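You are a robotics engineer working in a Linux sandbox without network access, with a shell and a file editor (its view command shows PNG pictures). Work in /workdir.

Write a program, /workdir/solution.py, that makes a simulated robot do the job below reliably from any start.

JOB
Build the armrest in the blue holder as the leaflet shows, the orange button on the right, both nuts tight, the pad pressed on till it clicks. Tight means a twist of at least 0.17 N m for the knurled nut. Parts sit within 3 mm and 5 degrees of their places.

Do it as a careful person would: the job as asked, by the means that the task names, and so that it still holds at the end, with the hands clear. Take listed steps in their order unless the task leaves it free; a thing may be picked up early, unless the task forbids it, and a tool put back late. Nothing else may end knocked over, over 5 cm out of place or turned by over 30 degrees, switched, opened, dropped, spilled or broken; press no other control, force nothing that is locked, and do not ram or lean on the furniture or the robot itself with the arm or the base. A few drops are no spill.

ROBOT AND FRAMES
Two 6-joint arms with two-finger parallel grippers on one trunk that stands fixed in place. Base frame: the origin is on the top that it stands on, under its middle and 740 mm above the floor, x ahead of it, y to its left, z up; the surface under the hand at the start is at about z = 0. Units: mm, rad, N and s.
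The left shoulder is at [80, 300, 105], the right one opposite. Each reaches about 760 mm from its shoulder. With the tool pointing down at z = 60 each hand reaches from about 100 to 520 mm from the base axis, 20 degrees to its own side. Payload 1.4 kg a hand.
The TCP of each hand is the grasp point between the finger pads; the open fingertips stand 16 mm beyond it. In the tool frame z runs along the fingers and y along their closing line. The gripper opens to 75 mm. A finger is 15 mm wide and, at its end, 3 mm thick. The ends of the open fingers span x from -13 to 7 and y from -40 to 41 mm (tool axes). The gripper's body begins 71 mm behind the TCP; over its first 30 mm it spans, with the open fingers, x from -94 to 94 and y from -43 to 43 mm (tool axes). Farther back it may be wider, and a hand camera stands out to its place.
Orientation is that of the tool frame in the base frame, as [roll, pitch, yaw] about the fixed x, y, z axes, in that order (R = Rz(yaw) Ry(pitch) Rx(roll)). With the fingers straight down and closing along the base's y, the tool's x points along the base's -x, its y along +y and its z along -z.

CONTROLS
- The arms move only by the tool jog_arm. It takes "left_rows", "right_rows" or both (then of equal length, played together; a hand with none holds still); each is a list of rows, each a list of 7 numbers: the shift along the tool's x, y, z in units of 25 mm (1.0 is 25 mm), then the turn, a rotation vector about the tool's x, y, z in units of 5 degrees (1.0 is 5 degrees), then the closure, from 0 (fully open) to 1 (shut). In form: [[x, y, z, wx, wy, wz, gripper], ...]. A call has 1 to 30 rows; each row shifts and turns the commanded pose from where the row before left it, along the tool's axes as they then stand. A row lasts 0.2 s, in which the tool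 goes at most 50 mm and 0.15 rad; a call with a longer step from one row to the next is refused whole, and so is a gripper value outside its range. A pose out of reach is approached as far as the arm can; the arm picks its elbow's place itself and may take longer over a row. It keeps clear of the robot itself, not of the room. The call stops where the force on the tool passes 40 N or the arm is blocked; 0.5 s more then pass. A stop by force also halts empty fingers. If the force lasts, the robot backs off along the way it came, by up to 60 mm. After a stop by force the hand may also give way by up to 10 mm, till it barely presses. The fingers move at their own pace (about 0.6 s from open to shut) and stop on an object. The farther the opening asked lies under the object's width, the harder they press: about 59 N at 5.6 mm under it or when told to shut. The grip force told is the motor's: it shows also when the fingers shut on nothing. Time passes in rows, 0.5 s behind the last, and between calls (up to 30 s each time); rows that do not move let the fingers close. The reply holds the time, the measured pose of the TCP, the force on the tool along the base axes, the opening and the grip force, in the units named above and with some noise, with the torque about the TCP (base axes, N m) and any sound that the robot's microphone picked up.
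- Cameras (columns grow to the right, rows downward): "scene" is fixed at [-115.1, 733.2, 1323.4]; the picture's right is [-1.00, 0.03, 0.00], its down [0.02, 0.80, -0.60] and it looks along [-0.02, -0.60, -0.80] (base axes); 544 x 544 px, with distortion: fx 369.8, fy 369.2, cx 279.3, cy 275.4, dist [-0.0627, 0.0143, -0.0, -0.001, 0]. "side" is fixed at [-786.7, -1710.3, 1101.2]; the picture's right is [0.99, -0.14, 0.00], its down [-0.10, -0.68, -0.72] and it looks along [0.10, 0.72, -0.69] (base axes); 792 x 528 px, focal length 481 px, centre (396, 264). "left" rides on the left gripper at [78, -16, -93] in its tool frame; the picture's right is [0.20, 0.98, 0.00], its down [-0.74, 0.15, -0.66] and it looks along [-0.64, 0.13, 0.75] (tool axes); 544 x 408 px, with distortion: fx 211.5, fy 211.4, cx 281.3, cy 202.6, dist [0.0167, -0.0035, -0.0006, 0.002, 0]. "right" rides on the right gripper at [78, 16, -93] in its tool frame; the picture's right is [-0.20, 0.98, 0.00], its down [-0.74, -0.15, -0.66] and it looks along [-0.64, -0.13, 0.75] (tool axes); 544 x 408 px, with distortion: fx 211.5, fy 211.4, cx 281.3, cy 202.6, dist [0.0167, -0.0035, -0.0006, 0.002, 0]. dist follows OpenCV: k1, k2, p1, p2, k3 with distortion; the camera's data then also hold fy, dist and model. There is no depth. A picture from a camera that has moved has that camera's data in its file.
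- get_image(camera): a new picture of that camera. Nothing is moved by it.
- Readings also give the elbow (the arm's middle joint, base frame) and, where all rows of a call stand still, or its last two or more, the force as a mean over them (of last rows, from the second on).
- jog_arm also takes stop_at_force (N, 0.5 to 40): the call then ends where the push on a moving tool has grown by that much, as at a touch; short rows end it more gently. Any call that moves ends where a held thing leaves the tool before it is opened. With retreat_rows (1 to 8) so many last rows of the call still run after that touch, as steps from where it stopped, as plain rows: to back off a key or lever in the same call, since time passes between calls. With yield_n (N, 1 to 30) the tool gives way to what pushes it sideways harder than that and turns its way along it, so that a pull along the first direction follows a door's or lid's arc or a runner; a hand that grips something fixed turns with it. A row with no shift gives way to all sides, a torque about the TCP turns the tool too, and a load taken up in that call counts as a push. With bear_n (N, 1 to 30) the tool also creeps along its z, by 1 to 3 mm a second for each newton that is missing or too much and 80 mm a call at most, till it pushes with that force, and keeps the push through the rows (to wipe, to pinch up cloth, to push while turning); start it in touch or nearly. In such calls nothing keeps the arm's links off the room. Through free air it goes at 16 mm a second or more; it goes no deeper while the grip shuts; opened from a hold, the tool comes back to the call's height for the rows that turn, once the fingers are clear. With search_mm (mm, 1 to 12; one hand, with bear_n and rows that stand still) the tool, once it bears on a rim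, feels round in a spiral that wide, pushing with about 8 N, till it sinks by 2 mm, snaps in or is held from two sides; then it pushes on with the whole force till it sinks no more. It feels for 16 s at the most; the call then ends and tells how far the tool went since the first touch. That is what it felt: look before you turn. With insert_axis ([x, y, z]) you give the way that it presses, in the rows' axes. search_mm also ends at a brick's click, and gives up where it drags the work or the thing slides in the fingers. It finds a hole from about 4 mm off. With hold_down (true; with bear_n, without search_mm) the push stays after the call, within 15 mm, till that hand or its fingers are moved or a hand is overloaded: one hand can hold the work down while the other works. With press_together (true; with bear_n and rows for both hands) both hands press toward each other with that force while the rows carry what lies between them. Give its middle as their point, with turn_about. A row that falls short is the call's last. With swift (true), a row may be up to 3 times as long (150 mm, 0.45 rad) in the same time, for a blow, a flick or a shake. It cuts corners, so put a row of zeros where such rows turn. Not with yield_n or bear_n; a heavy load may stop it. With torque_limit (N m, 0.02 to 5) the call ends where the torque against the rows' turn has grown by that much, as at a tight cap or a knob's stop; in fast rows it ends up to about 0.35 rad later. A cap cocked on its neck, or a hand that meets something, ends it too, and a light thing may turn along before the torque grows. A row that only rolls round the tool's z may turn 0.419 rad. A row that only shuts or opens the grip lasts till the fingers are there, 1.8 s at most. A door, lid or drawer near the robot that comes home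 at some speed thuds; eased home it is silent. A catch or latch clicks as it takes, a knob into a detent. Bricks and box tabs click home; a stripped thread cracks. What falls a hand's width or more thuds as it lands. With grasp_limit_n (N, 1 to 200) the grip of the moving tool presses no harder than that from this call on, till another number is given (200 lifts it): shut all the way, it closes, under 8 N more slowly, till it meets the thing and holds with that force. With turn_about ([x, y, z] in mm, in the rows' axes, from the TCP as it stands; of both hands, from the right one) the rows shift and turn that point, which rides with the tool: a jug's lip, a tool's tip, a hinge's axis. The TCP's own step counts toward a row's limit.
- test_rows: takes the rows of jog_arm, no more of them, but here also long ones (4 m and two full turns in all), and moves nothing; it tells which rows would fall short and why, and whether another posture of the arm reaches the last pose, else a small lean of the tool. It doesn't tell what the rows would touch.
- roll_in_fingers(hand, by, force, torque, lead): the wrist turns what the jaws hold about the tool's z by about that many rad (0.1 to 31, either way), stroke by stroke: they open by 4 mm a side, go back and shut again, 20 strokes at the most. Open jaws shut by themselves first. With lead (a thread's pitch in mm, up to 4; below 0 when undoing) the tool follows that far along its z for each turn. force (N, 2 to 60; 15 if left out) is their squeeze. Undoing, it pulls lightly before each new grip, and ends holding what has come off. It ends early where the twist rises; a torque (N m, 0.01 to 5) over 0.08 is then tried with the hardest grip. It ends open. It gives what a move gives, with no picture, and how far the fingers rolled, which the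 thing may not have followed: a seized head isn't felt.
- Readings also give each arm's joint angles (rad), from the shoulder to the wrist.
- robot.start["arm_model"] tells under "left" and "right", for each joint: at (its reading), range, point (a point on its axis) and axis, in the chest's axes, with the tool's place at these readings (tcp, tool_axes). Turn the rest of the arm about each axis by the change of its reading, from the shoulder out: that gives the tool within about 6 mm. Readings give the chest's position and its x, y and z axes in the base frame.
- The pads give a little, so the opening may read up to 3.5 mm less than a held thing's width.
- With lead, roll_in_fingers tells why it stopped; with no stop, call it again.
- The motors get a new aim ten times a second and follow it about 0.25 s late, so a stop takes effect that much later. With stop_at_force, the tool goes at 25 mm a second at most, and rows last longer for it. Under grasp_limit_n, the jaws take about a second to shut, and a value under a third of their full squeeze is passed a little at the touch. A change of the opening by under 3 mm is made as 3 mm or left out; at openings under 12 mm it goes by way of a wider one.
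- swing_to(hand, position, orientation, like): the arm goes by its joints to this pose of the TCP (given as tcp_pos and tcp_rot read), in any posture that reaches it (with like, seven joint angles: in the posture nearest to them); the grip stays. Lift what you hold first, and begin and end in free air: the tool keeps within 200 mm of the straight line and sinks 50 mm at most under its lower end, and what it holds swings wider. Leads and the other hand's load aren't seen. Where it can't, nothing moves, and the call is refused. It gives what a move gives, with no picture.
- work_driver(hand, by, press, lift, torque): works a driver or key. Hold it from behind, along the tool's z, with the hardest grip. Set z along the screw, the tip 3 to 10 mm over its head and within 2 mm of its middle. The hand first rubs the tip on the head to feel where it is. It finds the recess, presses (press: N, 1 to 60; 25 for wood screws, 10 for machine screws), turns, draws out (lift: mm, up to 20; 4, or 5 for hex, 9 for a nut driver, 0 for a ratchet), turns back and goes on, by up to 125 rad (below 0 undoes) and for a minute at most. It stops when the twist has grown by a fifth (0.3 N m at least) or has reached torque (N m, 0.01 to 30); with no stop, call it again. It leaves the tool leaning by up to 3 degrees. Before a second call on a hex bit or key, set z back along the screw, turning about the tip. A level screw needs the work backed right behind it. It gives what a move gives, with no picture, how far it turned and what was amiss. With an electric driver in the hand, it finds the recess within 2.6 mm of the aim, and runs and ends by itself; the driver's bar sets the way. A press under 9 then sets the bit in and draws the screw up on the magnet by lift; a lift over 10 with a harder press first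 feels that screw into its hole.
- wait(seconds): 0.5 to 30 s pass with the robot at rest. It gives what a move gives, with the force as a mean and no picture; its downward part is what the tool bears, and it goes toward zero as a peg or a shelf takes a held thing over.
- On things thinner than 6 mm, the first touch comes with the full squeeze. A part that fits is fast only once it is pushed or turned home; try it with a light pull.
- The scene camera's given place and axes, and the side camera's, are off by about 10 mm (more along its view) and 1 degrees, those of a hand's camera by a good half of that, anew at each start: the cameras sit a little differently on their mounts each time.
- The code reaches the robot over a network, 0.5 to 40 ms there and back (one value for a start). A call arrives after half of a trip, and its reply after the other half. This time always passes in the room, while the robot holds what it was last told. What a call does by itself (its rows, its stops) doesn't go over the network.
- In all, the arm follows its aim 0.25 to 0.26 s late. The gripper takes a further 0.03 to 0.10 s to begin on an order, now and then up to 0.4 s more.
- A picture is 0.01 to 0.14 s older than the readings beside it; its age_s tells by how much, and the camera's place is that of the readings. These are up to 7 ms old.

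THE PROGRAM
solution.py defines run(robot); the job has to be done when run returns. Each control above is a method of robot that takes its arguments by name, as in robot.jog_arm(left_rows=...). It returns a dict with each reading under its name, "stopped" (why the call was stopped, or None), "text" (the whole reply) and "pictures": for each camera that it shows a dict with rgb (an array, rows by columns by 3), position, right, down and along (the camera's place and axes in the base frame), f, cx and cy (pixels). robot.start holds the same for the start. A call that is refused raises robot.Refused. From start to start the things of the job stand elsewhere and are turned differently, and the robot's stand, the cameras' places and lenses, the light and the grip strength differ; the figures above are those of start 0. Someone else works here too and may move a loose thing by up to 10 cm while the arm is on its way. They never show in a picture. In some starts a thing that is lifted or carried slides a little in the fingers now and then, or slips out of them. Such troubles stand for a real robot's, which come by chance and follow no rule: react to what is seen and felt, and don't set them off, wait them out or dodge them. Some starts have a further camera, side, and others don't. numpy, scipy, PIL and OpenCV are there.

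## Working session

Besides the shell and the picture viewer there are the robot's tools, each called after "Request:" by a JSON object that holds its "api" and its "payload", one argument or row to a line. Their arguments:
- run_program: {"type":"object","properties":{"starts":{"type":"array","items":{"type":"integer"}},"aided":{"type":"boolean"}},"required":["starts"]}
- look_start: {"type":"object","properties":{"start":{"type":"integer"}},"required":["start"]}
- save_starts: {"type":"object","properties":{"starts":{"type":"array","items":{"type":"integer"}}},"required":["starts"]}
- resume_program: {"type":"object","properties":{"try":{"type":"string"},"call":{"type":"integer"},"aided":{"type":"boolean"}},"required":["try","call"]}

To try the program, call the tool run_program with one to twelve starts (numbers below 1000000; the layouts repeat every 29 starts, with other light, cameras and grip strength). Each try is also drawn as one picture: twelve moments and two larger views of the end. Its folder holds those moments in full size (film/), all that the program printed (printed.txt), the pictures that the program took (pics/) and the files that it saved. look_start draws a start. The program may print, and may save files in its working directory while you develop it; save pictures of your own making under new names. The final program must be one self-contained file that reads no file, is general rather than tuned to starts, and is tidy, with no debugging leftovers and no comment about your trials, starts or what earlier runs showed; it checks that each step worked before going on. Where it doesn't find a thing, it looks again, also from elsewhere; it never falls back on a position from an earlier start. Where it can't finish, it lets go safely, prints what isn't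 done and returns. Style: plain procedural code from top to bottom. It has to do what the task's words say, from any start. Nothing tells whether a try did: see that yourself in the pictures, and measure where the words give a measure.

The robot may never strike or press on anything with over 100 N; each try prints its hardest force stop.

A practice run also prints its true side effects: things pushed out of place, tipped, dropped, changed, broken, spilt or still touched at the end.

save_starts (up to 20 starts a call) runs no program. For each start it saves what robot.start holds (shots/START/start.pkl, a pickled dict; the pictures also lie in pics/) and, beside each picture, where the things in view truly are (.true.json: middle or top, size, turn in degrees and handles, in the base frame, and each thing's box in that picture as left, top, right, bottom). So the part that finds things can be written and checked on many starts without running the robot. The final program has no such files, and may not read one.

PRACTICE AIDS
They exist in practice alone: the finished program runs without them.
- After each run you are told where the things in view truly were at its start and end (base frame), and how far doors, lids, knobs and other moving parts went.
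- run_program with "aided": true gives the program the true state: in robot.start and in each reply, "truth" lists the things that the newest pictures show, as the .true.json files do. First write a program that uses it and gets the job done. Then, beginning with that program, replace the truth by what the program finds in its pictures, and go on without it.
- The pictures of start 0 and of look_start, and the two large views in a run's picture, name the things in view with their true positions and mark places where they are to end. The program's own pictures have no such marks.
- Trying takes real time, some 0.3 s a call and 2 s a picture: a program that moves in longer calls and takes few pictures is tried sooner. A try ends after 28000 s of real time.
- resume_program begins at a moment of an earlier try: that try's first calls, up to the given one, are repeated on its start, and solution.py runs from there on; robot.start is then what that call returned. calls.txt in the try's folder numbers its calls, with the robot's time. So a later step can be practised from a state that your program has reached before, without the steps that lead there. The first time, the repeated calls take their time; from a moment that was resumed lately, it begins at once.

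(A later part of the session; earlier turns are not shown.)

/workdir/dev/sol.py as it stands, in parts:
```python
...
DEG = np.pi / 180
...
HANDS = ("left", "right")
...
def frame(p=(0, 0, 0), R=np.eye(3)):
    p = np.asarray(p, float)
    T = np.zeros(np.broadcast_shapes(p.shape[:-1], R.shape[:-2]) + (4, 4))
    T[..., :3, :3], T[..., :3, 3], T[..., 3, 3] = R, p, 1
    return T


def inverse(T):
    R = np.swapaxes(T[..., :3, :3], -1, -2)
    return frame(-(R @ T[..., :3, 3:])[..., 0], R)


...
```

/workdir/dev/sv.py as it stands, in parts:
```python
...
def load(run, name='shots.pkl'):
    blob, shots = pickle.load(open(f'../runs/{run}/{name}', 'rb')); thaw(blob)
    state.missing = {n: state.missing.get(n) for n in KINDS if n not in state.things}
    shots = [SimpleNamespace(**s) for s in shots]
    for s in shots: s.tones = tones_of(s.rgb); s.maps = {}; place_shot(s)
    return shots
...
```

```bash
cd /workdir/dev && export OPENBLAS_NUM_THREADS=1 && ls ../runs/048_start172/pics | head -8 && cat > mt.py <<'E'
import sys, json, glob, os
exec(open('sol.py').read()); exec(open('lib.py').read())
for run in sys.argv[1:]:
    L, _ = pickle.load(open(f'../runs/{run}/log.pkl', 'rb'))
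    last = None; out = {h: [] for h in HANDS}
    for e in L:
        if e['name'] != 'get_image': last = e['r']; continue
        h = e['kw']['camera']
        f = glob.glob(f'../runs/{run}/pics/{e["n"]:03d}_{h}.json')
        if not f or last is None: continue
        p = json.load(open(f[0])); p = p.get('camera', p)
        read = frame(last[h + "_tcp_pos"], Rotation.from_euler("xyz", last[h + "_tcp_rot"]).as_matrix())
        axes = np.array([p["right"], p["down"], p["along"]], float).T
        M = inverse(read) @ frame(p["position"], Rotation.from_matrix(axes).as_matrix())
        out[h].append(np.r_[M[:3, 3], Rotation.from_matrix(M[:3, :3]).as_rotvec() / DEG])
    for h in HANDS:
        a = np.array(out[h]); print(run, h, len(a), np.median(a, 0).round(2), np.percentile(abs(a - np.median(a, 0)), [50, 90, 100], axis=0).round(2).tolist()); print(a[:4].round(2))
E
python mt.py 048_start172 048_start170 048_start150
```

```text
000_left.json
000_left.png
000_right.json
000_right.png
000_scene.json
000_scene.png
000_side.json
000_side.png
048_start172 left 54 [  60.61  -32.48 -119.48  -38.98  -16.95   61.33] [[31.22, 28.11, 22.14, 10.14, 9.11, 4.0], [156.45, 175.44, 116.21, 35.94, 68.38, 85.74], [324.54, 346.28, 209.25, 57.75, 104.82, 176.02]]
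[[ 111.92  270.83 -260.32  -13.74  -18.73  128.26]
 [ 233.12  -21.81  -79.51  -20.25  -36.41   84.95]
 [ 149.69  -76.74  -79.49  -29.81  -13.07   76.62]
 [-194.62 -259.46 -147.17   -0.44   81.71 -114.68]]
048_start172 right 59 [ 74.16  19.15 -93.01 -29.63 -36.28  96.31] [[4.94, 3.88, 4.52, 1.14, 1.36, 0.95], [295.99, 170.62, 114.08, 41.01, 69.37, 114.46], [434.76, 271.52, 301.05, 66.88, 163.08, 259.35]]
[[-185.28 -145.63 -150.01  -45.56  -66.76  133.21]
 [-118.94 -252.38 -156.3     0.77   63.34 -114.51]
 [-153.84  219.92   -2.75  -24.36  -85.81  149.56]
 [-184.32  142.69  -85.14  -13.3    44.66 -163.03]]
048_start170 left 17 [ 93.01 -68.77 -69.9  -34.32 -19.77  55.34] [[86.34, 50.88, 41.22, 20.78, 17.33, 48.2], [294.9, 156.26, 75.87, 64.43, 69.53, 127.98], [339.36, 337.92, 193.53, 84.21, 100.9, 169.56]]
[[ 114.35  269.16 -263.43  -13.1   -18.58  127.88]
 [ 230.7   -23.4   -75.64  -20.44  -37.1    84.87]
 [ 150.37  -76.26  -78.8   -29.3   -13.26   76.47]
 [-191.46 -256.7  -145.46   -0.88   81.13 -114.22]]
048_start170 right 15 [   7.07   59.86 -102.77  -27.32  -12.03    6.49] [[127.51, 80.9, 41.85, 27.73, 57.53, 83.19], [211.21, 218.3, 102.87, 66.98, 88.68, 136.08], [247.04, 313.45, 313.03, 75.45, 163.89, 170.0]]
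[[-189.56 -150.07 -154.25  -45.09  -66.    133.48]
 [-120.31 -253.59 -155.12    0.41   62.95 -114.95]
 [-150.8   219.68    4.76  -23.39  -86.86  148.63]
 [-183.73  140.76  -85.02  -12.27   45.5  -163.51]]
048_start150 left 41 [ 29.32 -16.26 -80.42 -34.92 -10.28  57.78] [[69.61, 98.36, 33.53, 7.31, 33.48, 49.62], [154.27, 244.19, 127.29, 52.35, 95.53, 154.16], [342.06, 484.65, 333.37, 93.0, 130.12, 182.22]]
[[  29.32 -178.94 -104.13  -41.28  -12.09   36.33]
 [-117.2     3.68 -119.99  -27.61  -48.68  119.  ]
 [  58.39    0.19  -80.21  -28.44  -27.98   83.24]
 [ -48.84  468.39 -238.38  -57.87  -20.48  116.97]]
048_start150 right 22 [ 15.03  35.48 -75.61 -13.87 -49.07  97.22] [[97.0, 84.67, 57.31, 30.79, 37.17, 18.73], [208.75, 231.54, 171.32, 50.68, 92.27, 221.21], [374.4, 472.4, 249.43, 55.6, 138.59, 262.05]]
[[-192.89 -143.68 -149.8   -45.34  -66.7   133.33]
 [-124.1  -256.12 -155.7     1.06   63.22 -115.04]
 [-158.16  219.71    1.68  -24.13  -86.14  149.47]
 [-185.8   139.1   -83.7   -13.6    45.03 -163.16]]
```

```bash
cd /workdir/dev && export OPENBLAS_NUM_THREADS=1 && ls ../runs/048_start172/pics | sed -n 9,16p; ls ../runs/048_start172/pics | wc -l; cat ../runs/048_start172/pics/001_left.json; cat > mt.py <<'E'
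import sys, json, glob, os
exec(open('sol.py').read()); exec(open('lib.py').read())
for run in sys.argv[1:]:
    L, _ = pickle.load(open(f'../runs/{run}/log.pkl', 'rb'))
    last = None; out = {h: [] for h in HANDS}; k = 0
    for e in L:
        if e['name'] != 'get_image': last = e['r']; continue
        h = e['kw']['camera']; k += 1
        f = glob.glob(f'../runs/{run}/pics/{k:03d}_{h}.json')
        if not f or last is None: continue
        p = json.load(open(f[0])); p = p.get('camera', p)
        read = frame(last[h + "_tcp_pos"], Rotation.from_euler("xyz", last[h + "_tcp_rot"]).as_matrix())
        axes = np.array([p["right"], p["down"], p["along"]], float).T
        M = inverse(read) @ frame(p["position"], Rotation.from_matrix(axes).as_matrix())
        out[h].append(np.r_[M[:3, 3], Rotation.from_matrix(M[:3, :3]).as_rotvec() / DEG])
    for h in HANDS:
        a = np.array(out[h]); print(run, h, len(a), np.median(a, 0).round(2), np.percentile(abs(a - np.median(a, 0)), [50, 90, 100], axis=0).round(2).tolist()); print(a[:4].round(2))
        p = json.load(open(f'../runs/{run}/pics/000_{h}.json')); p = p.get('camera', p)
        st = pickle.loads(open(f'../runs/{run}/ck_survey.pkl', 'rb').read())[2][h]['mount']
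        print('   start mount', np.r_[st[:3, 3], Rotation.from_matrix(st[:3, :3]).as_rotvec() / DEG].round(2))
E
python mt.py 048_start172 048_start170 048_start150
```

```text
006_left.json
006_left.png
009_left.json
009_left.png
011_left.json
011_left.png
013_left.json
013_left.png
912
048_start172 left 58 [ 80.77  42.46 -46.21 -18.62 -33.03  29.83] [[118.27, 53.46, 58.28, 25.74, 40.07, 73.47], [231.96, 194.27, 158.2, 51.76, 129.34, 137.0], [491.3, 611.46, 245.71, 90.65, 151.03, 160.83]]
[[ -76.42  191.35 -111.68  -41.16  -46.47  101.92]
 [-197.61 -149.98 -177.91  -24.7    24.16  -88.42]
 [-410.53  -88.38  -91.18  -29.96    4.34  -56.38]
 [ -80.81 -569.   -266.91   -3.01  -19.64   36.07]]
   start mount [ 78.1  -16.2  -92.88 -34.33 -27.96  74.75]
048_start172 right 44 [ 73.34  18.3  -88.88 -29.27 -36.64  95.47] [[11.54, 4.38, 6.53, 1.33, 2.64, 1.38], [214.22, 118.53, 184.26, 51.75, 98.94, 165.23], [424.13, 419.43, 483.37, 73.04, 111.48, 230.24]]
[[-350.79   33.04 -185.8    21.68 -132.74  103.31]
 [-195.3  -121.7   -36.65  -67.99   74.85  -90.04]
 [-229.06   58.07 -159.78  -74.86   51.86 -134.77]
 [-141.18  161.79 -283.46   43.77  -19.78  145.39]]
   start mount [ 78.4   17.69 -94.   -29.49 -36.23  96.83]
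048_start170 left 18 [  -5.64   81.78 -127.1   -33.64    1.96   46.17] [[91.93, 56.43, 60.62, 22.0, 35.5, 54.13], [297.53, 536.47, 155.78, 45.96, 57.25, 150.83], [403.19, 647.38, 173.36, 58.63, 76.51, 189.76]]
[[ -74.76  193.18 -107.31  -41.83  -46.2   101.67]
 [-194.58 -148.4  -182.9   -24.63   23.76  -88.95]
 [-408.83  -90.01  -88.2   -30.21    4.02  -55.93]
 [ -73.88 -565.6  -267.62   -2.62  -20.41   36.53]]
   start mount [ 77.77 -16.4  -92.9  -34.41 -27.91  74.71]
048_start170 right 18 [ 49.06  26.8  -57.33  -4.41 -20.16  63.93] [[123.82, 61.89, 95.45, 28.32, 44.81, 52.31], [250.6, 184.8, 317.27, 67.17, 98.79, 99.62], [333.19, 339.02, 448.26, 103.37, 120.84, 173.69]]
[[-280.46  -84.79  -49.37   58.41  -87.34  142.84]
 [-284.13   91.57  124.36   37.99  -89.37  129.09]
 [-163.79  -31.11 -146.35   18.91  -18.51  103.38]
 [ 127.99  235.96 -505.59   31.81  -18.4    90.72]]
   start mount [ 77.72  17.28 -94.07 -29.51 -36.25  96.79]
048_start150 left 39 [ 29.92  36.95  -9.88 -30.34   0.51  49.49] [[84.22, 111.78, 83.38, 30.25, 46.05, 49.08], [177.92, 311.44, 195.31, 76.99, 73.71, 116.07], [409.13, 440.59, 262.62, 101.28, 107.44, 203.07]]
[[  29.81  180.28 -140.96  -29.18   52.35 -124.76]
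 [-179.01  121.79 -211.81  -29.26   23.22 -101.32]
 [-379.21  265.08 -150.73    7.26   46.55 -153.58]
 [ 217.65  -74.83 -237.46  -30.34  -40.37   49.49]]
   start mount [ 77.32 -15.67 -92.99 -34.37 -27.94  74.56]
048_start150 right 12 [ 76.75 -12.24   4.49 -62.32 -10.7   50.06] [[62.27, 113.61, 67.8, 26.36, 58.67, 21.95], [258.75, 242.64, 242.66, 86.44, 95.59, 108.11], [276.0, 255.52, 407.7, 154.83, 106.77, 124.26]]
[[ -80.47 -121.19 -245.88  -69.93   96.06    6.79]
 [-199.25  171.08 -168.81  -94.4    86.33  -74.2 ]
 [-193.27  243.28 -403.21   92.51  -11.45  107.31]
 [  68.31    9.63   64.48   23.85  -86.27   48.15]]
   start mount [ 76.35  16.14 -93.98 -29.45 -36.22  96.76]cat: ../runs/048_start172/pics/001_left.json: No such file or directory
```

```bash
cd /workdir/dev && export OPENBLAS_NUM_THREADS=1 && head -20 ../runs/048_start172/calls.txt; cat ../runs/048_start172/pics/006_left.json; echo; cat ../runs/048_start172/pics/000_left.json; python - <<'E'
import pickle
L,_=pickle.load(open('../runs/048_start172/log.pkl','rb'))
for e in L[:10]: print(e['n'], e['name'], list(e['r'].keys())[:30] if e['n']<7 else '')
E
```

```text
1 1.2 s jog_arm
2 2.4 s jog_arm
3 5.6 s jog_arm
4 9.9 s jog_arm
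5 10.0 s get_image
6 11.9 s jog_arm
7 11.9 s get_image
8 14.5 s jog_arm
9 14.6 s get_image
10 16.5 s jog_arm
11 16.5 s get_image
12 18.0 s jog_arm
13 18.1 s get_image
14 21.0 s jog_arm
15 21.0 s get_image
16 26.1 s jog_arm
17 26.1 s get_image
18 32.6 s jog_arm
19 34.1 s jog_arm
20 34.2 s get_image
{"position": [113.6, 148.5, 276.5], "right": [-0.4227, 0.8787, -0.2215], "down": [0.3817, 0.3944, 0.8359], "along": [0.822, 0.2688, -0.5021], "f": 211.5, "cx": 281.3, "cy": 202.6, "fy": 211.4, "dist": [0.0167, -0.0035, -0.0006, 0.002, 0], "model": "radial", "age_s": 0.032}
{"position": [320.5, 280.3, 220.7], "right": [-0.1838, 0.9829, -0.0131], "down": [0.745, 0.1481, 0.6504], "along": [0.6413, 0.1098, -0.7594], "f": 211.5, "cx": 281.3, "cy": 202.6, "fy": 211.4, "dist": [0.0167, -0.0035, -0.0006, 0.002, 0], "model": "radial", "age_s": 0.038}1 jog_arm ['stopped', 'text', 't', 'left_tcp_pos', 'left_tcp_rot', 'left_ft_force', 'left_ft_torque', 'left_width', 'left_gripper_force', 'left_joint angles', 'left_elbow', 'right_tcp_pos', 'right_tcp_rot', 'right_ft_force', 'right_ft_torque', 'right_width', 'right_gripper_force', 'right_joint angles', 'right_elbow', "left joints allow a turn about the tool's z of", 'chest position', 'chest axes']
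2 jog_arm ['stopped', 'text', 't', 'left_tcp_pos', 'left_tcp_rot', 'left_ft_force', 'left_ft_torque', 'left_width', 'left_gripper_force', 'left_joint angles', 'left_elbow', 'right_tcp_pos', 'right_tcp_rot', 'right_ft_force', 'right_ft_torque', 'right_width', 'right_gripper_force', 'right_joint angles', 'right_elbow', "right joints allow a turn about the tool's z of", 'chest position', 'chest axes']
3 jog_arm ['stopped', 'text', 't', 'left_tcp_pos', 'left_tcp_rot', 'left_ft_force', 'left_ft_torque', 'left_width', 'left_gripper_force', 'left_joint angles', 'left_elbow', 'right_tcp_pos', 'right_tcp_rot', 'right_ft_force', 'right_ft_torque', 'right_width', 'right_gripper_force', 'right_joint angles', 'right_elbow', "right joints allow a turn about the tool's z of", 'chest position', 'chest axes']
4 jog_arm ['stopped', 'text', 't', 'left_tcp_pos', 'left_tcp_rot', 'left_ft_force', 'left_ft_torque', 'left_width', 'left_gripper_force', 'left_joint angles', 'left_elbow', 'right_tcp_pos', 'right_tcp_rot', 'right_ft_force', 'right_ft_torque', 'right_width', 'right_gripper_force', 'right_joint angles', 'right_elbow', "left joints allow a turn about the tool's z of", 'chest position', 'chest axes']
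5 get_image ['stopped', 'text', 'taken']
6 jog_arm ['stopped', 'text', 't', 'left_tcp_pos', 'left_tcp_rot', 'left_ft_force', 'left_ft_torque', 'left_width', 'left_gripper_force', 'left_joint angles', 'left_elbow', 'right_tcp_pos', 'right_tcp_rot', 'right_ft_force', 'right_ft_torque', 'right_width', 'right_gripper_force', 'right_joint angles', 'right_elbow', "left joints allow a turn about the tool's z of", 'chest position', 'chest axes']
7 get_image 
8 jog_arm 
9 get_image 
10 jog_arm 
```

```bash
cd /workdir/dev && export OPENBLAS_NUM_THREADS=1 && sed -i 's/{k:03d}_{h}/{e["n"]+1:03d}_{h}/' mt.py && python mt.py 048_start172 048_start170 048_start150
```

```text
048_start172 left 55 [ 77.1  -15.4  -93.83 -34.35 -27.66  74.5 ] [[5.58, 34.48, 19.33, 10.02, 20.16, 9.71], [319.24, 102.83, 70.66, 33.23, 53.21, 144.08], [410.79, 292.56, 128.12, 105.77, 83.73, 215.96]]
[[  78.33  -16.33  -92.73  -34.38  -27.89   74.72]
 [-261.27   35.58 -103.29  -49.78  -33.95   45.67]
 [ 399.49  277.16 -218.32   -5.07  -13.    153.78]
 [ 166.62  -33.48 -151.94  -53.48   55.91 -141.46]]
   start mount [ 78.1  -16.2  -92.88 -34.33 -27.96  74.75]
048_start172 right 56 [ 76.93  18.04 -95.37 -29.54 -35.64  96.5 ] [[4.62, 2.79, 4.82, 0.95, 1.17, 0.92], [294.27, 71.52, 167.39, 42.21, 61.21, 87.87], [506.21, 317.25, 273.15, 112.12, 160.96, 258.55]]
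[[-429.27   81.8  -100.82  -12.81   23.31 -110.28]
 [-323.53   69.92 -181.97   -6.73   27.83 -114.71]
 [-235.04  335.28 -178.27    1.92   44.42 -162.05]
 [  79.14   18.04  -94.45  -29.07  -35.77   97.07]]
   start mount [ 78.4   17.69 -94.   -29.49 -36.23  96.83]
048_start170 left 24 [ 51.3  -13.04 -99.12 -34.38 -26.73  74.42] [[125.61, 52.38, 24.61, 20.9, 21.46, 23.71], [293.88, 198.25, 103.96, 72.88, 77.46, 83.72], [386.44, 288.85, 165.46, 115.92, 83.81, 214.51]]
[[  77.8   -16.02  -93.02  -34.41  -27.92   74.61]
 [-264.3    39.88 -103.99  -49.73  -33.5    45.39]
 [ 401.4   275.81 -224.78   -4.88  -11.9   154.07]
 [ 167.95  -33.32 -162.98  -55.92   57.08 -140.09]]
   start mount [ 77.77 -16.4  -92.9  -34.41 -27.91  74.71]
048_start170 right 13 [ 10.07  46.48 -98.32 -29.44 -11.86 -21.66] [[70.59, 48.11, 66.38, 16.8, 35.52, 93.59], [320.78, 155.71, 272.86, 62.46, 92.81, 120.61], [439.8, 290.26, 289.89, 77.57, 126.47, 140.42]]
[[-429.73   84.85  -98.32  -12.63   23.95 -110.9 ]
 [-329.53   70.61 -178.34   -6.78   28.19 -115.25]
 [-235.43  336.74 -172.96    2.28   46.36 -162.09]
 [  77.37   16.46  -95.29  -29.44  -35.94   96.38]]
   start mount [ 77.72  17.28 -94.07 -29.51 -36.25  96.79]
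048_start150 left 42 [  2.62  -9.12 -91.09 -35.12  -6.21  61.84] [[74.1, 70.44, 45.48, 18.68, 28.8, 44.36], [184.58, 196.85, 141.4, 50.75, 71.82, 113.98], [374.57, 323.63, 277.35, 78.47, 125.13, 194.66]]
[[-170.01 -238.19 -107.13   -2.15 -110.52  139.57]
 [-131.77   90.36 -160.47  -53.74  -32.93   63.04]
 [-304.74  -55.34   -8.73  -49.62  -34.82   19.1 ]
 [ -90.25 -124.84  -41.44  -30.47  -31.62   58.94]]
   start mount [ 77.32 -15.67 -92.99 -34.37 -27.94  74.56]
048_start150 right 13 [ 49.62  15.44 -53.93 -46.51 -29.89  71.71] [[23.28, 59.2, 26.57, 24.37, 30.86, 16.74], [356.11, 135.52, 127.08, 46.6, 66.28, 185.7], [479.47, 321.71, 202.72, 60.3, 75.67, 233.86]]
[[-429.84   79.96  -98.24  -12.84   23.58 -110.51]
 [-324.28   70.05 -182.04   -6.73   27.87 -114.85]
 [-235.32  337.15 -176.91    1.8    45.77 -162.14]
 [ -76.9    58.82  -21.79  -15.22  -98.3    87.66]]
   start mount [ 76.35  16.14 -93.98 -29.45 -36.22  96.76]
```

```bash
cd /workdir/dev && export OPENBLAS_NUM_THREADS=1 && python - <<'E'
s=open('mt.py').read()
s=s.replace("""f = glob.glob(f'../runs/{run}/pics/{e["n"]+1:03d}_{h}.json')""","f = F[k-1:k]; assert not f or h in f[0]")
s=s.replace("last = None;","F = sorted([f for f in glob.glob(f'../runs/{run}/pics/*.json') if '/000_' not in f and 'true' not in f], key=lambda f: int(os.path.basename(f).split('_')[0])); last = None;")
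open('mt.py','w').write(s)
E
python mt.py 048_start172 048_start170 048_start150
```

```text
048_start172 left 227 [ 77.09 -16.7  -93.19 -34.33 -27.98  74.69] [[0.29, 0.24, 0.29, 0.03, 0.03, 0.03], [0.89, 0.91, 0.61, 0.07, 0.08, 0.07], [1.31, 1.49, 0.97, 0.15, 0.14, 0.13]]
[[ 78.33 -16.33 -92.73 -34.38 -27.89  74.72]
 [ 78.06 -16.16 -92.68 -34.39 -27.93  74.7 ]
 [ 78.13 -15.4  -92.79 -34.31 -27.91  74.71]
 [ 78.15 -15.29 -92.95 -34.39 -27.88  74.72]]
   start mount [ 78.1  -16.2  -92.88 -34.33 -27.96  74.75]
048_start172 right 225 [ 76.08  16.79 -92.79 -29.5  -36.24  96.85] [[0.15, 0.14, 0.15, 0.04, 0.04, 0.02], [2.06, 0.67, 1.06, 0.09, 0.08, 0.05], [3.29, 2.14, 2.49, 0.34, 0.2, 0.27]]
[[ 79.14  15.82 -94.58 -29.5  -36.18  96.89]
 [ 79.03  15.65 -94.26 -29.51 -36.32  96.92]
 [ 78.87  15.71 -94.66 -29.52 -36.24  96.77]
 [ 79.22  16.46 -93.85 -29.46 -36.3   96.84]]
   start mount [ 78.4   17.69 -94.   -29.49 -36.23  96.83]
048_start170 left 91 [ 77.82 -16.32 -93.13 -34.38 -27.97  74.7 ] [[0.18, 0.24, 0.13, 0.03, 0.03, 0.02], [0.49, 0.78, 0.41, 0.09, 0.08, 0.06], [0.87, 1.27, 0.72, 0.15, 0.15, 0.12]]
[[ 77.8  -16.02 -93.02 -34.41 -27.92  74.61]
 [ 77.73 -15.86 -92.82 -34.41 -27.99  74.73]
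 [ 77.88 -15.04 -93.   -34.28 -28.    74.65]
 [ 77.78 -15.41 -93.16 -34.33 -28.02  74.69]]
   start mount [ 77.77 -16.4  -92.9  -34.41 -27.91  74.71]
048_start170 right 81 [ 76.92  16.32 -93.39 -29.52 -36.23  96.8 ] [[0.73, 0.43, 0.48, 0.03, 0.03, 0.03], [1.65, 1.19, 0.78, 0.08, 0.08, 0.09], [2.63, 2.55, 6.59, 0.87, 0.89, 0.73]]
[[ 78.65  16.32 -93.93 -29.52 -36.23  96.92]
 [ 78.57  16.26 -94.02 -29.48 -36.25  96.75]
 [ 78.53  16.34 -94.03 -29.65 -36.26  96.78]
 [ 78.43  16.69 -93.58 -29.49 -36.26  96.81]]
   start mount [ 77.72  17.28 -94.07 -29.51 -36.25  96.79]
048_start150 left 150 [ 77.74 -15.76 -93.14 -34.37 -27.92  74.65] [[0.32, 0.35, 0.27, 0.04, 0.03, 0.02], [0.68, 0.88, 0.59, 0.1, 0.08, 0.06], [0.93, 1.29, 0.74, 0.23, 0.18, 0.11]]
[[ 78.25 -16.22 -92.71 -34.35 -27.98  74.66]
 [ 77.89 -16.3  -92.85 -34.38 -27.98  74.7 ]
 [ 78.13 -15.81 -92.92 -34.32 -27.94  74.63]
 [ 78.12 -16.05 -93.14 -34.32 -27.98  74.6 ]]
   start mount [ 77.32 -15.67 -92.99 -34.37 -27.94  74.56]
048_start150 right 93 [ 76.83  15.27 -93.57 -29.51 -36.18  96.81] [[0.43, 0.38, 0.36, 0.04, 0.04, 0.03], [1.1, 1.5, 0.67, 0.1, 0.1, 0.07], [1.78, 2.2, 1.06, 0.14, 0.16, 0.12]]
[[ 77.18  17.35 -93.45 -29.41 -36.26  96.81]
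 [ 77.58  17.47 -93.39 -29.55 -36.29  96.74]
 [ 77.38  17.1  -93.29 -29.55 -36.24  96.74]
 [ 76.88  17.26 -93.31 -29.48 -36.24  96.81]]
   start mount [ 76.35  16.14 -93.98 -29.45 -36.22  96.76]
```

```bash
cd /workdir/dev && export OPENBLAS_NUM_THREADS=1 && cat > mt.py <<'E'
import sys, json, glob, os
exec(open('sol.py').read()); exec(open('lib.py').read())
for run in sys.argv[1:]:
    L, _ = pickle.load(open(f'../runs/{run}/log.pkl', 'rb'))
    F = sorted([f for f in glob.glob(f'../runs/{run}/pics/*.json') if '/000_' not in f and 'true' not in f], key=lambda f: int(os.path.basename(f).split('_')[0]))
    last = None; out = {h: [] for h in HANDS}; k = 0
    for e in L:
        if e['name'] != 'get_image': last = e['r']; continue
        h = e['kw']['camera']; k += 1
        if last is None: continue
        p = json.load(open(F[k - 1]))
        read = frame(last[h + "_tcp_pos"], Rotation.from_euler("xyz", last[h + "_tcp_rot"]).as_matrix())
        out[h].append((read, np.array(p['position']), last['t'], np.delete(last[h + '_joint angles'], 2)))
    for h in HANDS:
        A = np.vstack([np.c_[T[:3, :3], np.eye(3)] for T, p, t, q in out[h]]); b = np.concatenate([p - T[:3, 3] for T, p, t, q in out[h]])
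        x = np.linalg.lstsq(A, b, rcond=None)[0]; r = (A @ x - b).reshape(-1, 3)
        print(run, h, x.round(2), 'res', np.percentile(abs(r), [50, 90, 100], axis=0).round(2).tolist())
        n = len(r); print('   by time', [(b.reshape(-1, 3) - np.array([T[:3, :3] @ x[:3] for T, *_ in out[h]]))[i:i + n // 8].mean(0).round(1).tolist() for i in range(0, n - n // 8, n // 8)])
E
python mt.py 048_start172 048_start170 048_start150
```

```text
048_start172 left [ 77.47 -16.04 -93.46  -0.52  -0.42  -0.74] res [[0.11, 0.13, 0.12], [0.24, 0.28, 0.33], [0.65, 0.45, 0.53]]
   by time [[-0.5, -0.4, -0.8], [-0.5, -0.4, -0.8], [-0.4, -0.4, -0.8], [-0.5, -0.4, -0.9], [-0.6, -0.6, -0.7], [-0.5, -0.4, -0.6], [-0.5, -0.3, -0.6], [-0.6, -0.5, -0.7]]
048_start172 right [ 77.52  16.07 -93.4   -0.75   1.43   0.71] res [[0.12, 0.12, 0.12], [0.28, 0.25, 0.27], [1.02, 0.82, 1.93]]
   by time [[-0.7, 1.4, 0.7], [-0.7, 1.5, 0.7], [-0.7, 1.4, 0.7], [-0.7, 1.4, 0.8], [-0.8, 1.4, 0.7], [-0.8, 1.4, 0.6], [-0.7, 1.4, 0.7], [-0.8, 1.5, 0.8]]
048_start170 left [ 77.51 -16.04 -93.42  -0.42  -0.1   -0.49] res [[0.11, 0.15, 0.12], [0.28, 0.3, 0.27], [0.53, 0.34, 0.34]]
   by time [[-0.4, -0.0, -0.5], [-0.4, -0.1, -0.5], [-0.4, -0.0, -0.5], [-0.4, -0.2, -0.5], [-0.4, -0.1, -0.5], [-0.5, -0.0, -0.6], [-0.4, -0.1, -0.4], [-0.5, -0.1, -0.5]]
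048_start170 right [ 77.47  15.96 -93.82   0.22   1.38   0.39] res [[0.17, 0.12, 0.2], [0.51, 0.39, 0.46], [2.43, 1.63, 5.66]]
   by time [[0.2, 1.2, 0.2], [0.2, 1.2, 0.2], [-0.0, 1.5, 0.2], [-0.0, 1.5, 0.2], [0.2, 1.3, 0.1], [0.1, 1.2, 0.1], [0.3, 1.4, 0.3], [0.6, 1.6, 1.3]]
048_start150 left [ 77.47 -16.07 -93.43  -0.01   0.52  -0.57] res [[0.1, 0.12, 0.12], [0.26, 0.29, 0.3], [0.51, 0.49, 0.49]]
   by time [[0.0, 0.5, -0.7], [-0.1, 0.5, -0.6], [-0.0, 0.5, -0.5], [-0.0, 0.5, -0.5], [0.0, 0.7, -0.6], [-0.1, 0.5, -0.6], [0.0, 0.5, -0.5], [0.0, 0.5, -0.6]]
048_start150 right [ 77.5   16.05 -93.41   1.17  -0.07   0.53] res [[0.09, 0.13, 0.12], [0.24, 0.28, 0.29], [0.39, 0.46, 0.53]]
   by time [[1.2, -0.1, 0.5], [1.2, 0.0, 0.4], [1.2, -0.1, 0.6], [1.1, -0.1, 0.5], [1.1, -0.1, 0.6], [1.2, -0.1, 0.6], [1.2, -0.1, 0.5], [1.2, -0.1, 0.6]]
```

```bash
cd /workdir/dev && export OPENBLAS_NUM_THREADS=1 && python mt.py $(cd ../runs; ls -d 045_* 048_start1[27][1349]) 2>&1 | grep -v 'by time' | cut -c1-90; cat ../src/a_geo.py
```

```text
045_start160 left [ 77.48 -16.05 -93.43   0.    -0.52  -0.48] res [[0.14, 0.09, 0.12], [0.
045_start160 right [ 77.42  16.08 -93.47  -1.07   0.19   0.36] res [[0.1, 0.12, 0.13], [0.
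045_start163 left [ 77.47 -16.03 -93.19   0.16  -0.61  -0.49] res [[0.12, 0.11, 0.14], [0.
045_start163 right [ 77.56  16.1  -93.25  -1.42  -0.17   0.79] res [[0.13, 0.11, 0.13], [0
045_start164 left [ 77.47 -16.06 -93.37   0.62   0.17  -0.69] res [[0.08, 0.13, 0.09], [0.
045_start164 right [ 77.47  16.04 -93.39   0.22  -1.58   0.69] res [[0.12, 0.11, 0.12], [0
045_start165 left [ 77.46 -16.06 -93.41   0.16   0.64  -0.75] res [[0.1, 0.11, 0.12], [0.2
045_start165 right [ 77.5   16.09 -93.44   1.53  -0.55   0.67] res [[0.13, 0.13, 0.15], [0
045_start166 left [ 77.46 -16.08 -93.43   0.26   0.33  -0.5 ] res [[0.1, 0.12, 0.12], [0.2
045_start166 right [ 77.48  16.06 -93.42   0.86  -0.63   0.44] res [[0.1, 0.09, 0.11], [0.
045_start167 left [ 77.48 -16.08 -93.4    0.53   0.13  -0.58] res [[0.11, 0.12, 0.12], [0.
045_start167 right [ 77.48  16.05 -93.45   0.18  -1.24   0.54] res [[0.14, 0.12, 0.11], [0
045_start168 left [ 77.48 -16.12 -93.42   0.24   0.52  -0.66] res [[0.12, 0.13, 0.11], [0.
045_start168 right [ 77.47  16.04 -93.4    1.32  -0.63   0.6 ] res [[0.13, 0.09, 0.12], [0
045_start169 left [ 77.49 -16.06 -93.39  -0.18   0.46  -0.56] res [[0.11, 0.14, 0.13], [0.
045_start169 right [ 77.47  16.03 -93.4    1.17   0.39   0.5 ] res [[0.11, 0.12, 0.13], [0
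048_start123 left [ 77.48 -16.07 -93.37  -0.53  -0.05  -0.56] res [[0.1, 0.11, 0.14], [0.2
048_start123 right [ 77.43  16.06 -93.43   0.01   1.28   0.5 ] res [[0.11, 0.11, 0.12], [0
048_start171 left [ 77.49 -16.09 -93.34   0.43  -0.35  -0.59] res [[0.12, 0.11, 0.11], [0.
048_start171 right [ 77.44  16.08 -93.44  -1.03  -1.06   0.59] res [[0.12, 0.11, 0.1], [0.
048_start173 left [ 77.44 -16.14 -93.41   0.18   0.43  -0.49] res [[0.12, 0.11, 0.15], [0.
048_start173 right [ 77.58  16.07 -93.44   1.03  -0.45   0.56] res [[0.15, 0.12, 0.14], [0
048_start174 left [ 77.46 -16.04 -93.39   0.49   0.15  -0.63] res [[0.13, 0.12, 0.09], [0.
048_start174 right [ 77.49  16.07 -93.4    0.29  -1.31   0.58] res [[0.12, 0.12, 0.13], [0
"""Builds the armrest in the blue holder, step by step as the leaflet shows.

The hand cameras calibrate the arms and find the parts by matching edge models.
Every part is then picked up, measured in the fingers and guided onto its seat.
Units are mm, rad, N and s; poses are 4 x 4 matrices in the base frame.
"""
import itertools
from types import SimpleNamespace

import cv2
import numpy as np
from scipy.sparse.csgraph import dijkstra
from scipy.spatial import ConvexHull
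from scipy.spatial.transform import Rotation

DEG = np.pi / 180
UP = np.array([0., 0., 1.])
HANDS = ("left", "right")
OTHER = {"left": "right", "right": "left"}

state = SimpleNamespace(robot=None, reading=None, arms={}, things={}, missing={}, fitted=[], stopovers={}, clicks=0,
                        rng=np.random.default_rng(0))


class Trouble(Exception):
    """A step did not go as planned."""


# ---------------------------------------------------------------- geometry

def turn(axis, angle):
    """Rotation matrices about the x (0), y (1) or z (2) axis."""
    angle = np.asarray(angle, float)
    i, j = (axis + 1) % 3, (axis + 2) % 3
    R = np.zeros(angle.shape + (3, 3))
    R[..., axis, axis] = 1
    R[..., i, i] = R[..., j, j] = np.cos(angle)
    R[..., j, i] = np.sin(angle)
    R[..., i, j] = -R[..., j, i]
    return R


def frame(p=(0, 0, 0), R=np.eye(3)):
    p = np.asarray(p, float)
    T = np.zeros(np.broadcast_shapes(p.shape[:-1], R.shape[:-2]) + (4, 4))
    T[..., :3, :3], T[..., :3, 3], T[..., 3, 3] = R, p, 1
    return T


def inverse(T):
    R = np.swapaxes(T[..., :3, :3], -1, -2)
    return frame(-(R @ T[..., :3, 3:])[..., 0], R)


def carry(T, points):
    return np.asarray(points, float) @ np.swapaxes(T[..., :3, :3], -1, -2) + (
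        T[..., None, :3, 3] if T.ndim > 2 else T[:3, 3])


def shifted(T, by):
    return frame(T[..., :3, 3] + by, T[..., :3, :3])


def nudged(T, d):
    """T shifted by d[:3] and turned by d[3:] about its own origin, both along the base axes."""
    return frame(T[:3, 3] + d[:3], Rotation.from_rotvec(d[3:]).as_matrix() @ T[:3, :3])


def gap(A, B):
    """The nudge that takes pose A to pose B."""
    return np.r_[B[:3, 3] - A[:3, 3], Rotation.from_matrix(B[:3, :3] @ A[:3, :3].T).as_rotvec()]


def unit(v):
    return v / np.maximum(np.linalg.norm(v, axis=-1, keepdims=True), 1e-9)


def norm(v):
    return np.linalg.norm(v, axis=-1)


def heading(T):
    return np.arctan2(T[1, 0], T[0, 0])


def pointing(yaw, lean, roll=0.):
    """Tool axes: fingers down, leaned towards the direction yaw, then rolled about themselves."""
    return turn(2, yaw) @ turn(1, np.pi - np.asarray(lean)) @ turn(2, roll)


# ---------------------------------------------------------------- arm kinematics

MIRROR = {"left": -1, "right": 1}
FOOT = {"left": np.array([60., 300., 105.]), "right": np.array([60., -300., 105.])}
UPPER_ARM, FOREARM, WRIST, TOOL = 264., np.array([-60., 0., 245.]), 74., np.array([44., 0., 166.35])
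LOWEST = np.array([-2.4, -1.3, .5, -1.5, .3, -2.0])
HIGHEST = np.array([2.4, 2.0, 2.85, 1.5, 2.84, 2.0])
LINK_MASS = (0., 1.47, .98, .47, .4, .7)

# What the readings leave out: joint offsets, sag under load, gear slack, and the seats of the camera and the arm.
OFFSET, SAG, SLACK, MOUNT, SEAT = (slice(i, i + 6) for i in range(0, 30, 6))
USUAL_ERRORS = np.r_[np.zeros(6), 0, .0009, .0005, .0085, .017, 0, -.0025, -.0008, -.0004, -.001, -.0014, -.0012, np.zeros(12)]
ERROR_SPREAD = np.r_[np.full(6, .04), 1e-5, .001, .002, .004, .005, 1e-5, np.full(6, .0006),
                     7, 5, 7, .007, .007, .007, 8, 5, 5, .015, .015, 1e-5]


def foot_of(hand, as_read):
    """Where the arm is mounted, as the robot's readings take it or as the cameras have found it."""
    return frame(FOOT[hand]) if as_read else nudged(frame(FOOT[hand]), state.arms[hand].errors[SEAT])


def linkage(hand, q, as_read=False):
    """A point on each joint's axis, the axes and the tool pose, for one or many sets of joint angles."""
    s, q, foot = MIRROR[hand], np.asarray(q, float), foot_of(hand, as_read)
    R = foot[:3, :3] @ turn(2, s * q[..., 0])
    swing_axis, pitch_axis, shoulder = s * R[..., 2], R[..., 1], foot[:3, 3] + 20 * R[..., 0]
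    R = R @ turn(1, q[..., 1])
    elbow = shoulder + UPPER_ARM * R[..., 2]
    R = R @ turn(1, q[..., 2])
    wrist = elbow + R @ FOREARM
    R = R @ turn(1, q[..., 3])
    centre, swivel_axis = wrist + WRIST * R[..., 2], s * R[..., 0]
    R = R @ turn(0, s * (q[..., 4] - np.pi / 2)) @ turn(2, s * q[..., 5])
    points = np.stack([foot[:3, 3] + 0 * shoulder, shoulder, elbow, wrist, centre, centre], -2)
    axes = np.stack([swing_axis, pitch_axis, pitch_axis, pitch_axis, swivel_axis, s * R[..., 2]], -2)
    return points, axes, frame(centre + R @ TOOL, R)


def solve_joints(hand, T, as_read=False):
    """Joint angles for one or many tool poses; where the arm is too short, the elbow comes out beyond its limit."""
    T = inverse(foot_of(hand, as_read)) @ T
    s, R = MIRROR[hand], T[..., :3, :3]
    w = T[..., :3, 3] - R @ TOOL
    swing = np.arctan2(w[..., 1], w[..., 0])
    M = turn(2, -swing) @ R
    pitch = (np.arctan2(M[..., 0, 2], M[..., 2, 2]) + 1) % (2 * np.pi) - 1
    r, z = norm(w[..., :2]) - 20 - WRIST * np.sin(pitch), w[..., 2] - WRIST * np.cos(pitch)
    length = norm(FOREARM)
    cosine = (r * r + z * z - UPPER_ARM ** 2 - length ** 2) / (2 * UPPER_ARM * length)
    bend = np.arccos(np.clip(cosine, -1, 1))
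    shoulder = np.arctan2(r, z) - np.arctan2(length * np.sin(bend), UPPER_ARM + length * np.cos(bend))
    elbow = bend - np.arctan2(FOREARM[0], FOREARM[2])
    return np.stack([s * swing, shoulder, elbow, pitch - shoulder - elbow,
                     np.pi / 2 - s * np.arcsin(np.clip(M[..., 1, 2], -1, 1)),
                     s * np.arctan2(M[..., 1, 0], M[..., 1, 1])], -1)


def jacobian(hand, q, point):
    """How a point on the tool shifts and turns with each joint (6 x 6)."""
    points, axes, _ = linkage(hand, q)
    return np.c_[np.cross(axes, point - points), axes].T


def load_torque(hand, q, burden):
    """The torque (N m) on each joint from a burden: a mass (kg) times its place [x, y, z, 1] in the tool frame."""
    points, axes, T = linkage(hand, q)
    return (np.cross((T @ burden)[..., None, :3] - burden[3] * points, -9.81e-3 * UP) * axes).sum(-1)


def own_weight(hand, q, burden):
    """The torque (N m) that the weight of the arm and of its burden puts on each joint."""
    points, axes, T = linkage(hand, q)
    middles = (points + np.roll(points, -1, -2)) / 2
    middles[..., 5, :] = points[..., 5, :] + 80 * T[..., :3, 2]
    mass = np.array(LINK_MASS)[:, None]
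    beyond = np.flip(np.cumsum(np.flip(mass * middles, -2), -2), -2) - np.cumsum(mass[::-1], 0)[::-1] * points
    return (np.cross(beyond, -9.81e-3 * UP) * axes).sum(-1) + load_torque(hand, q, burden)
```

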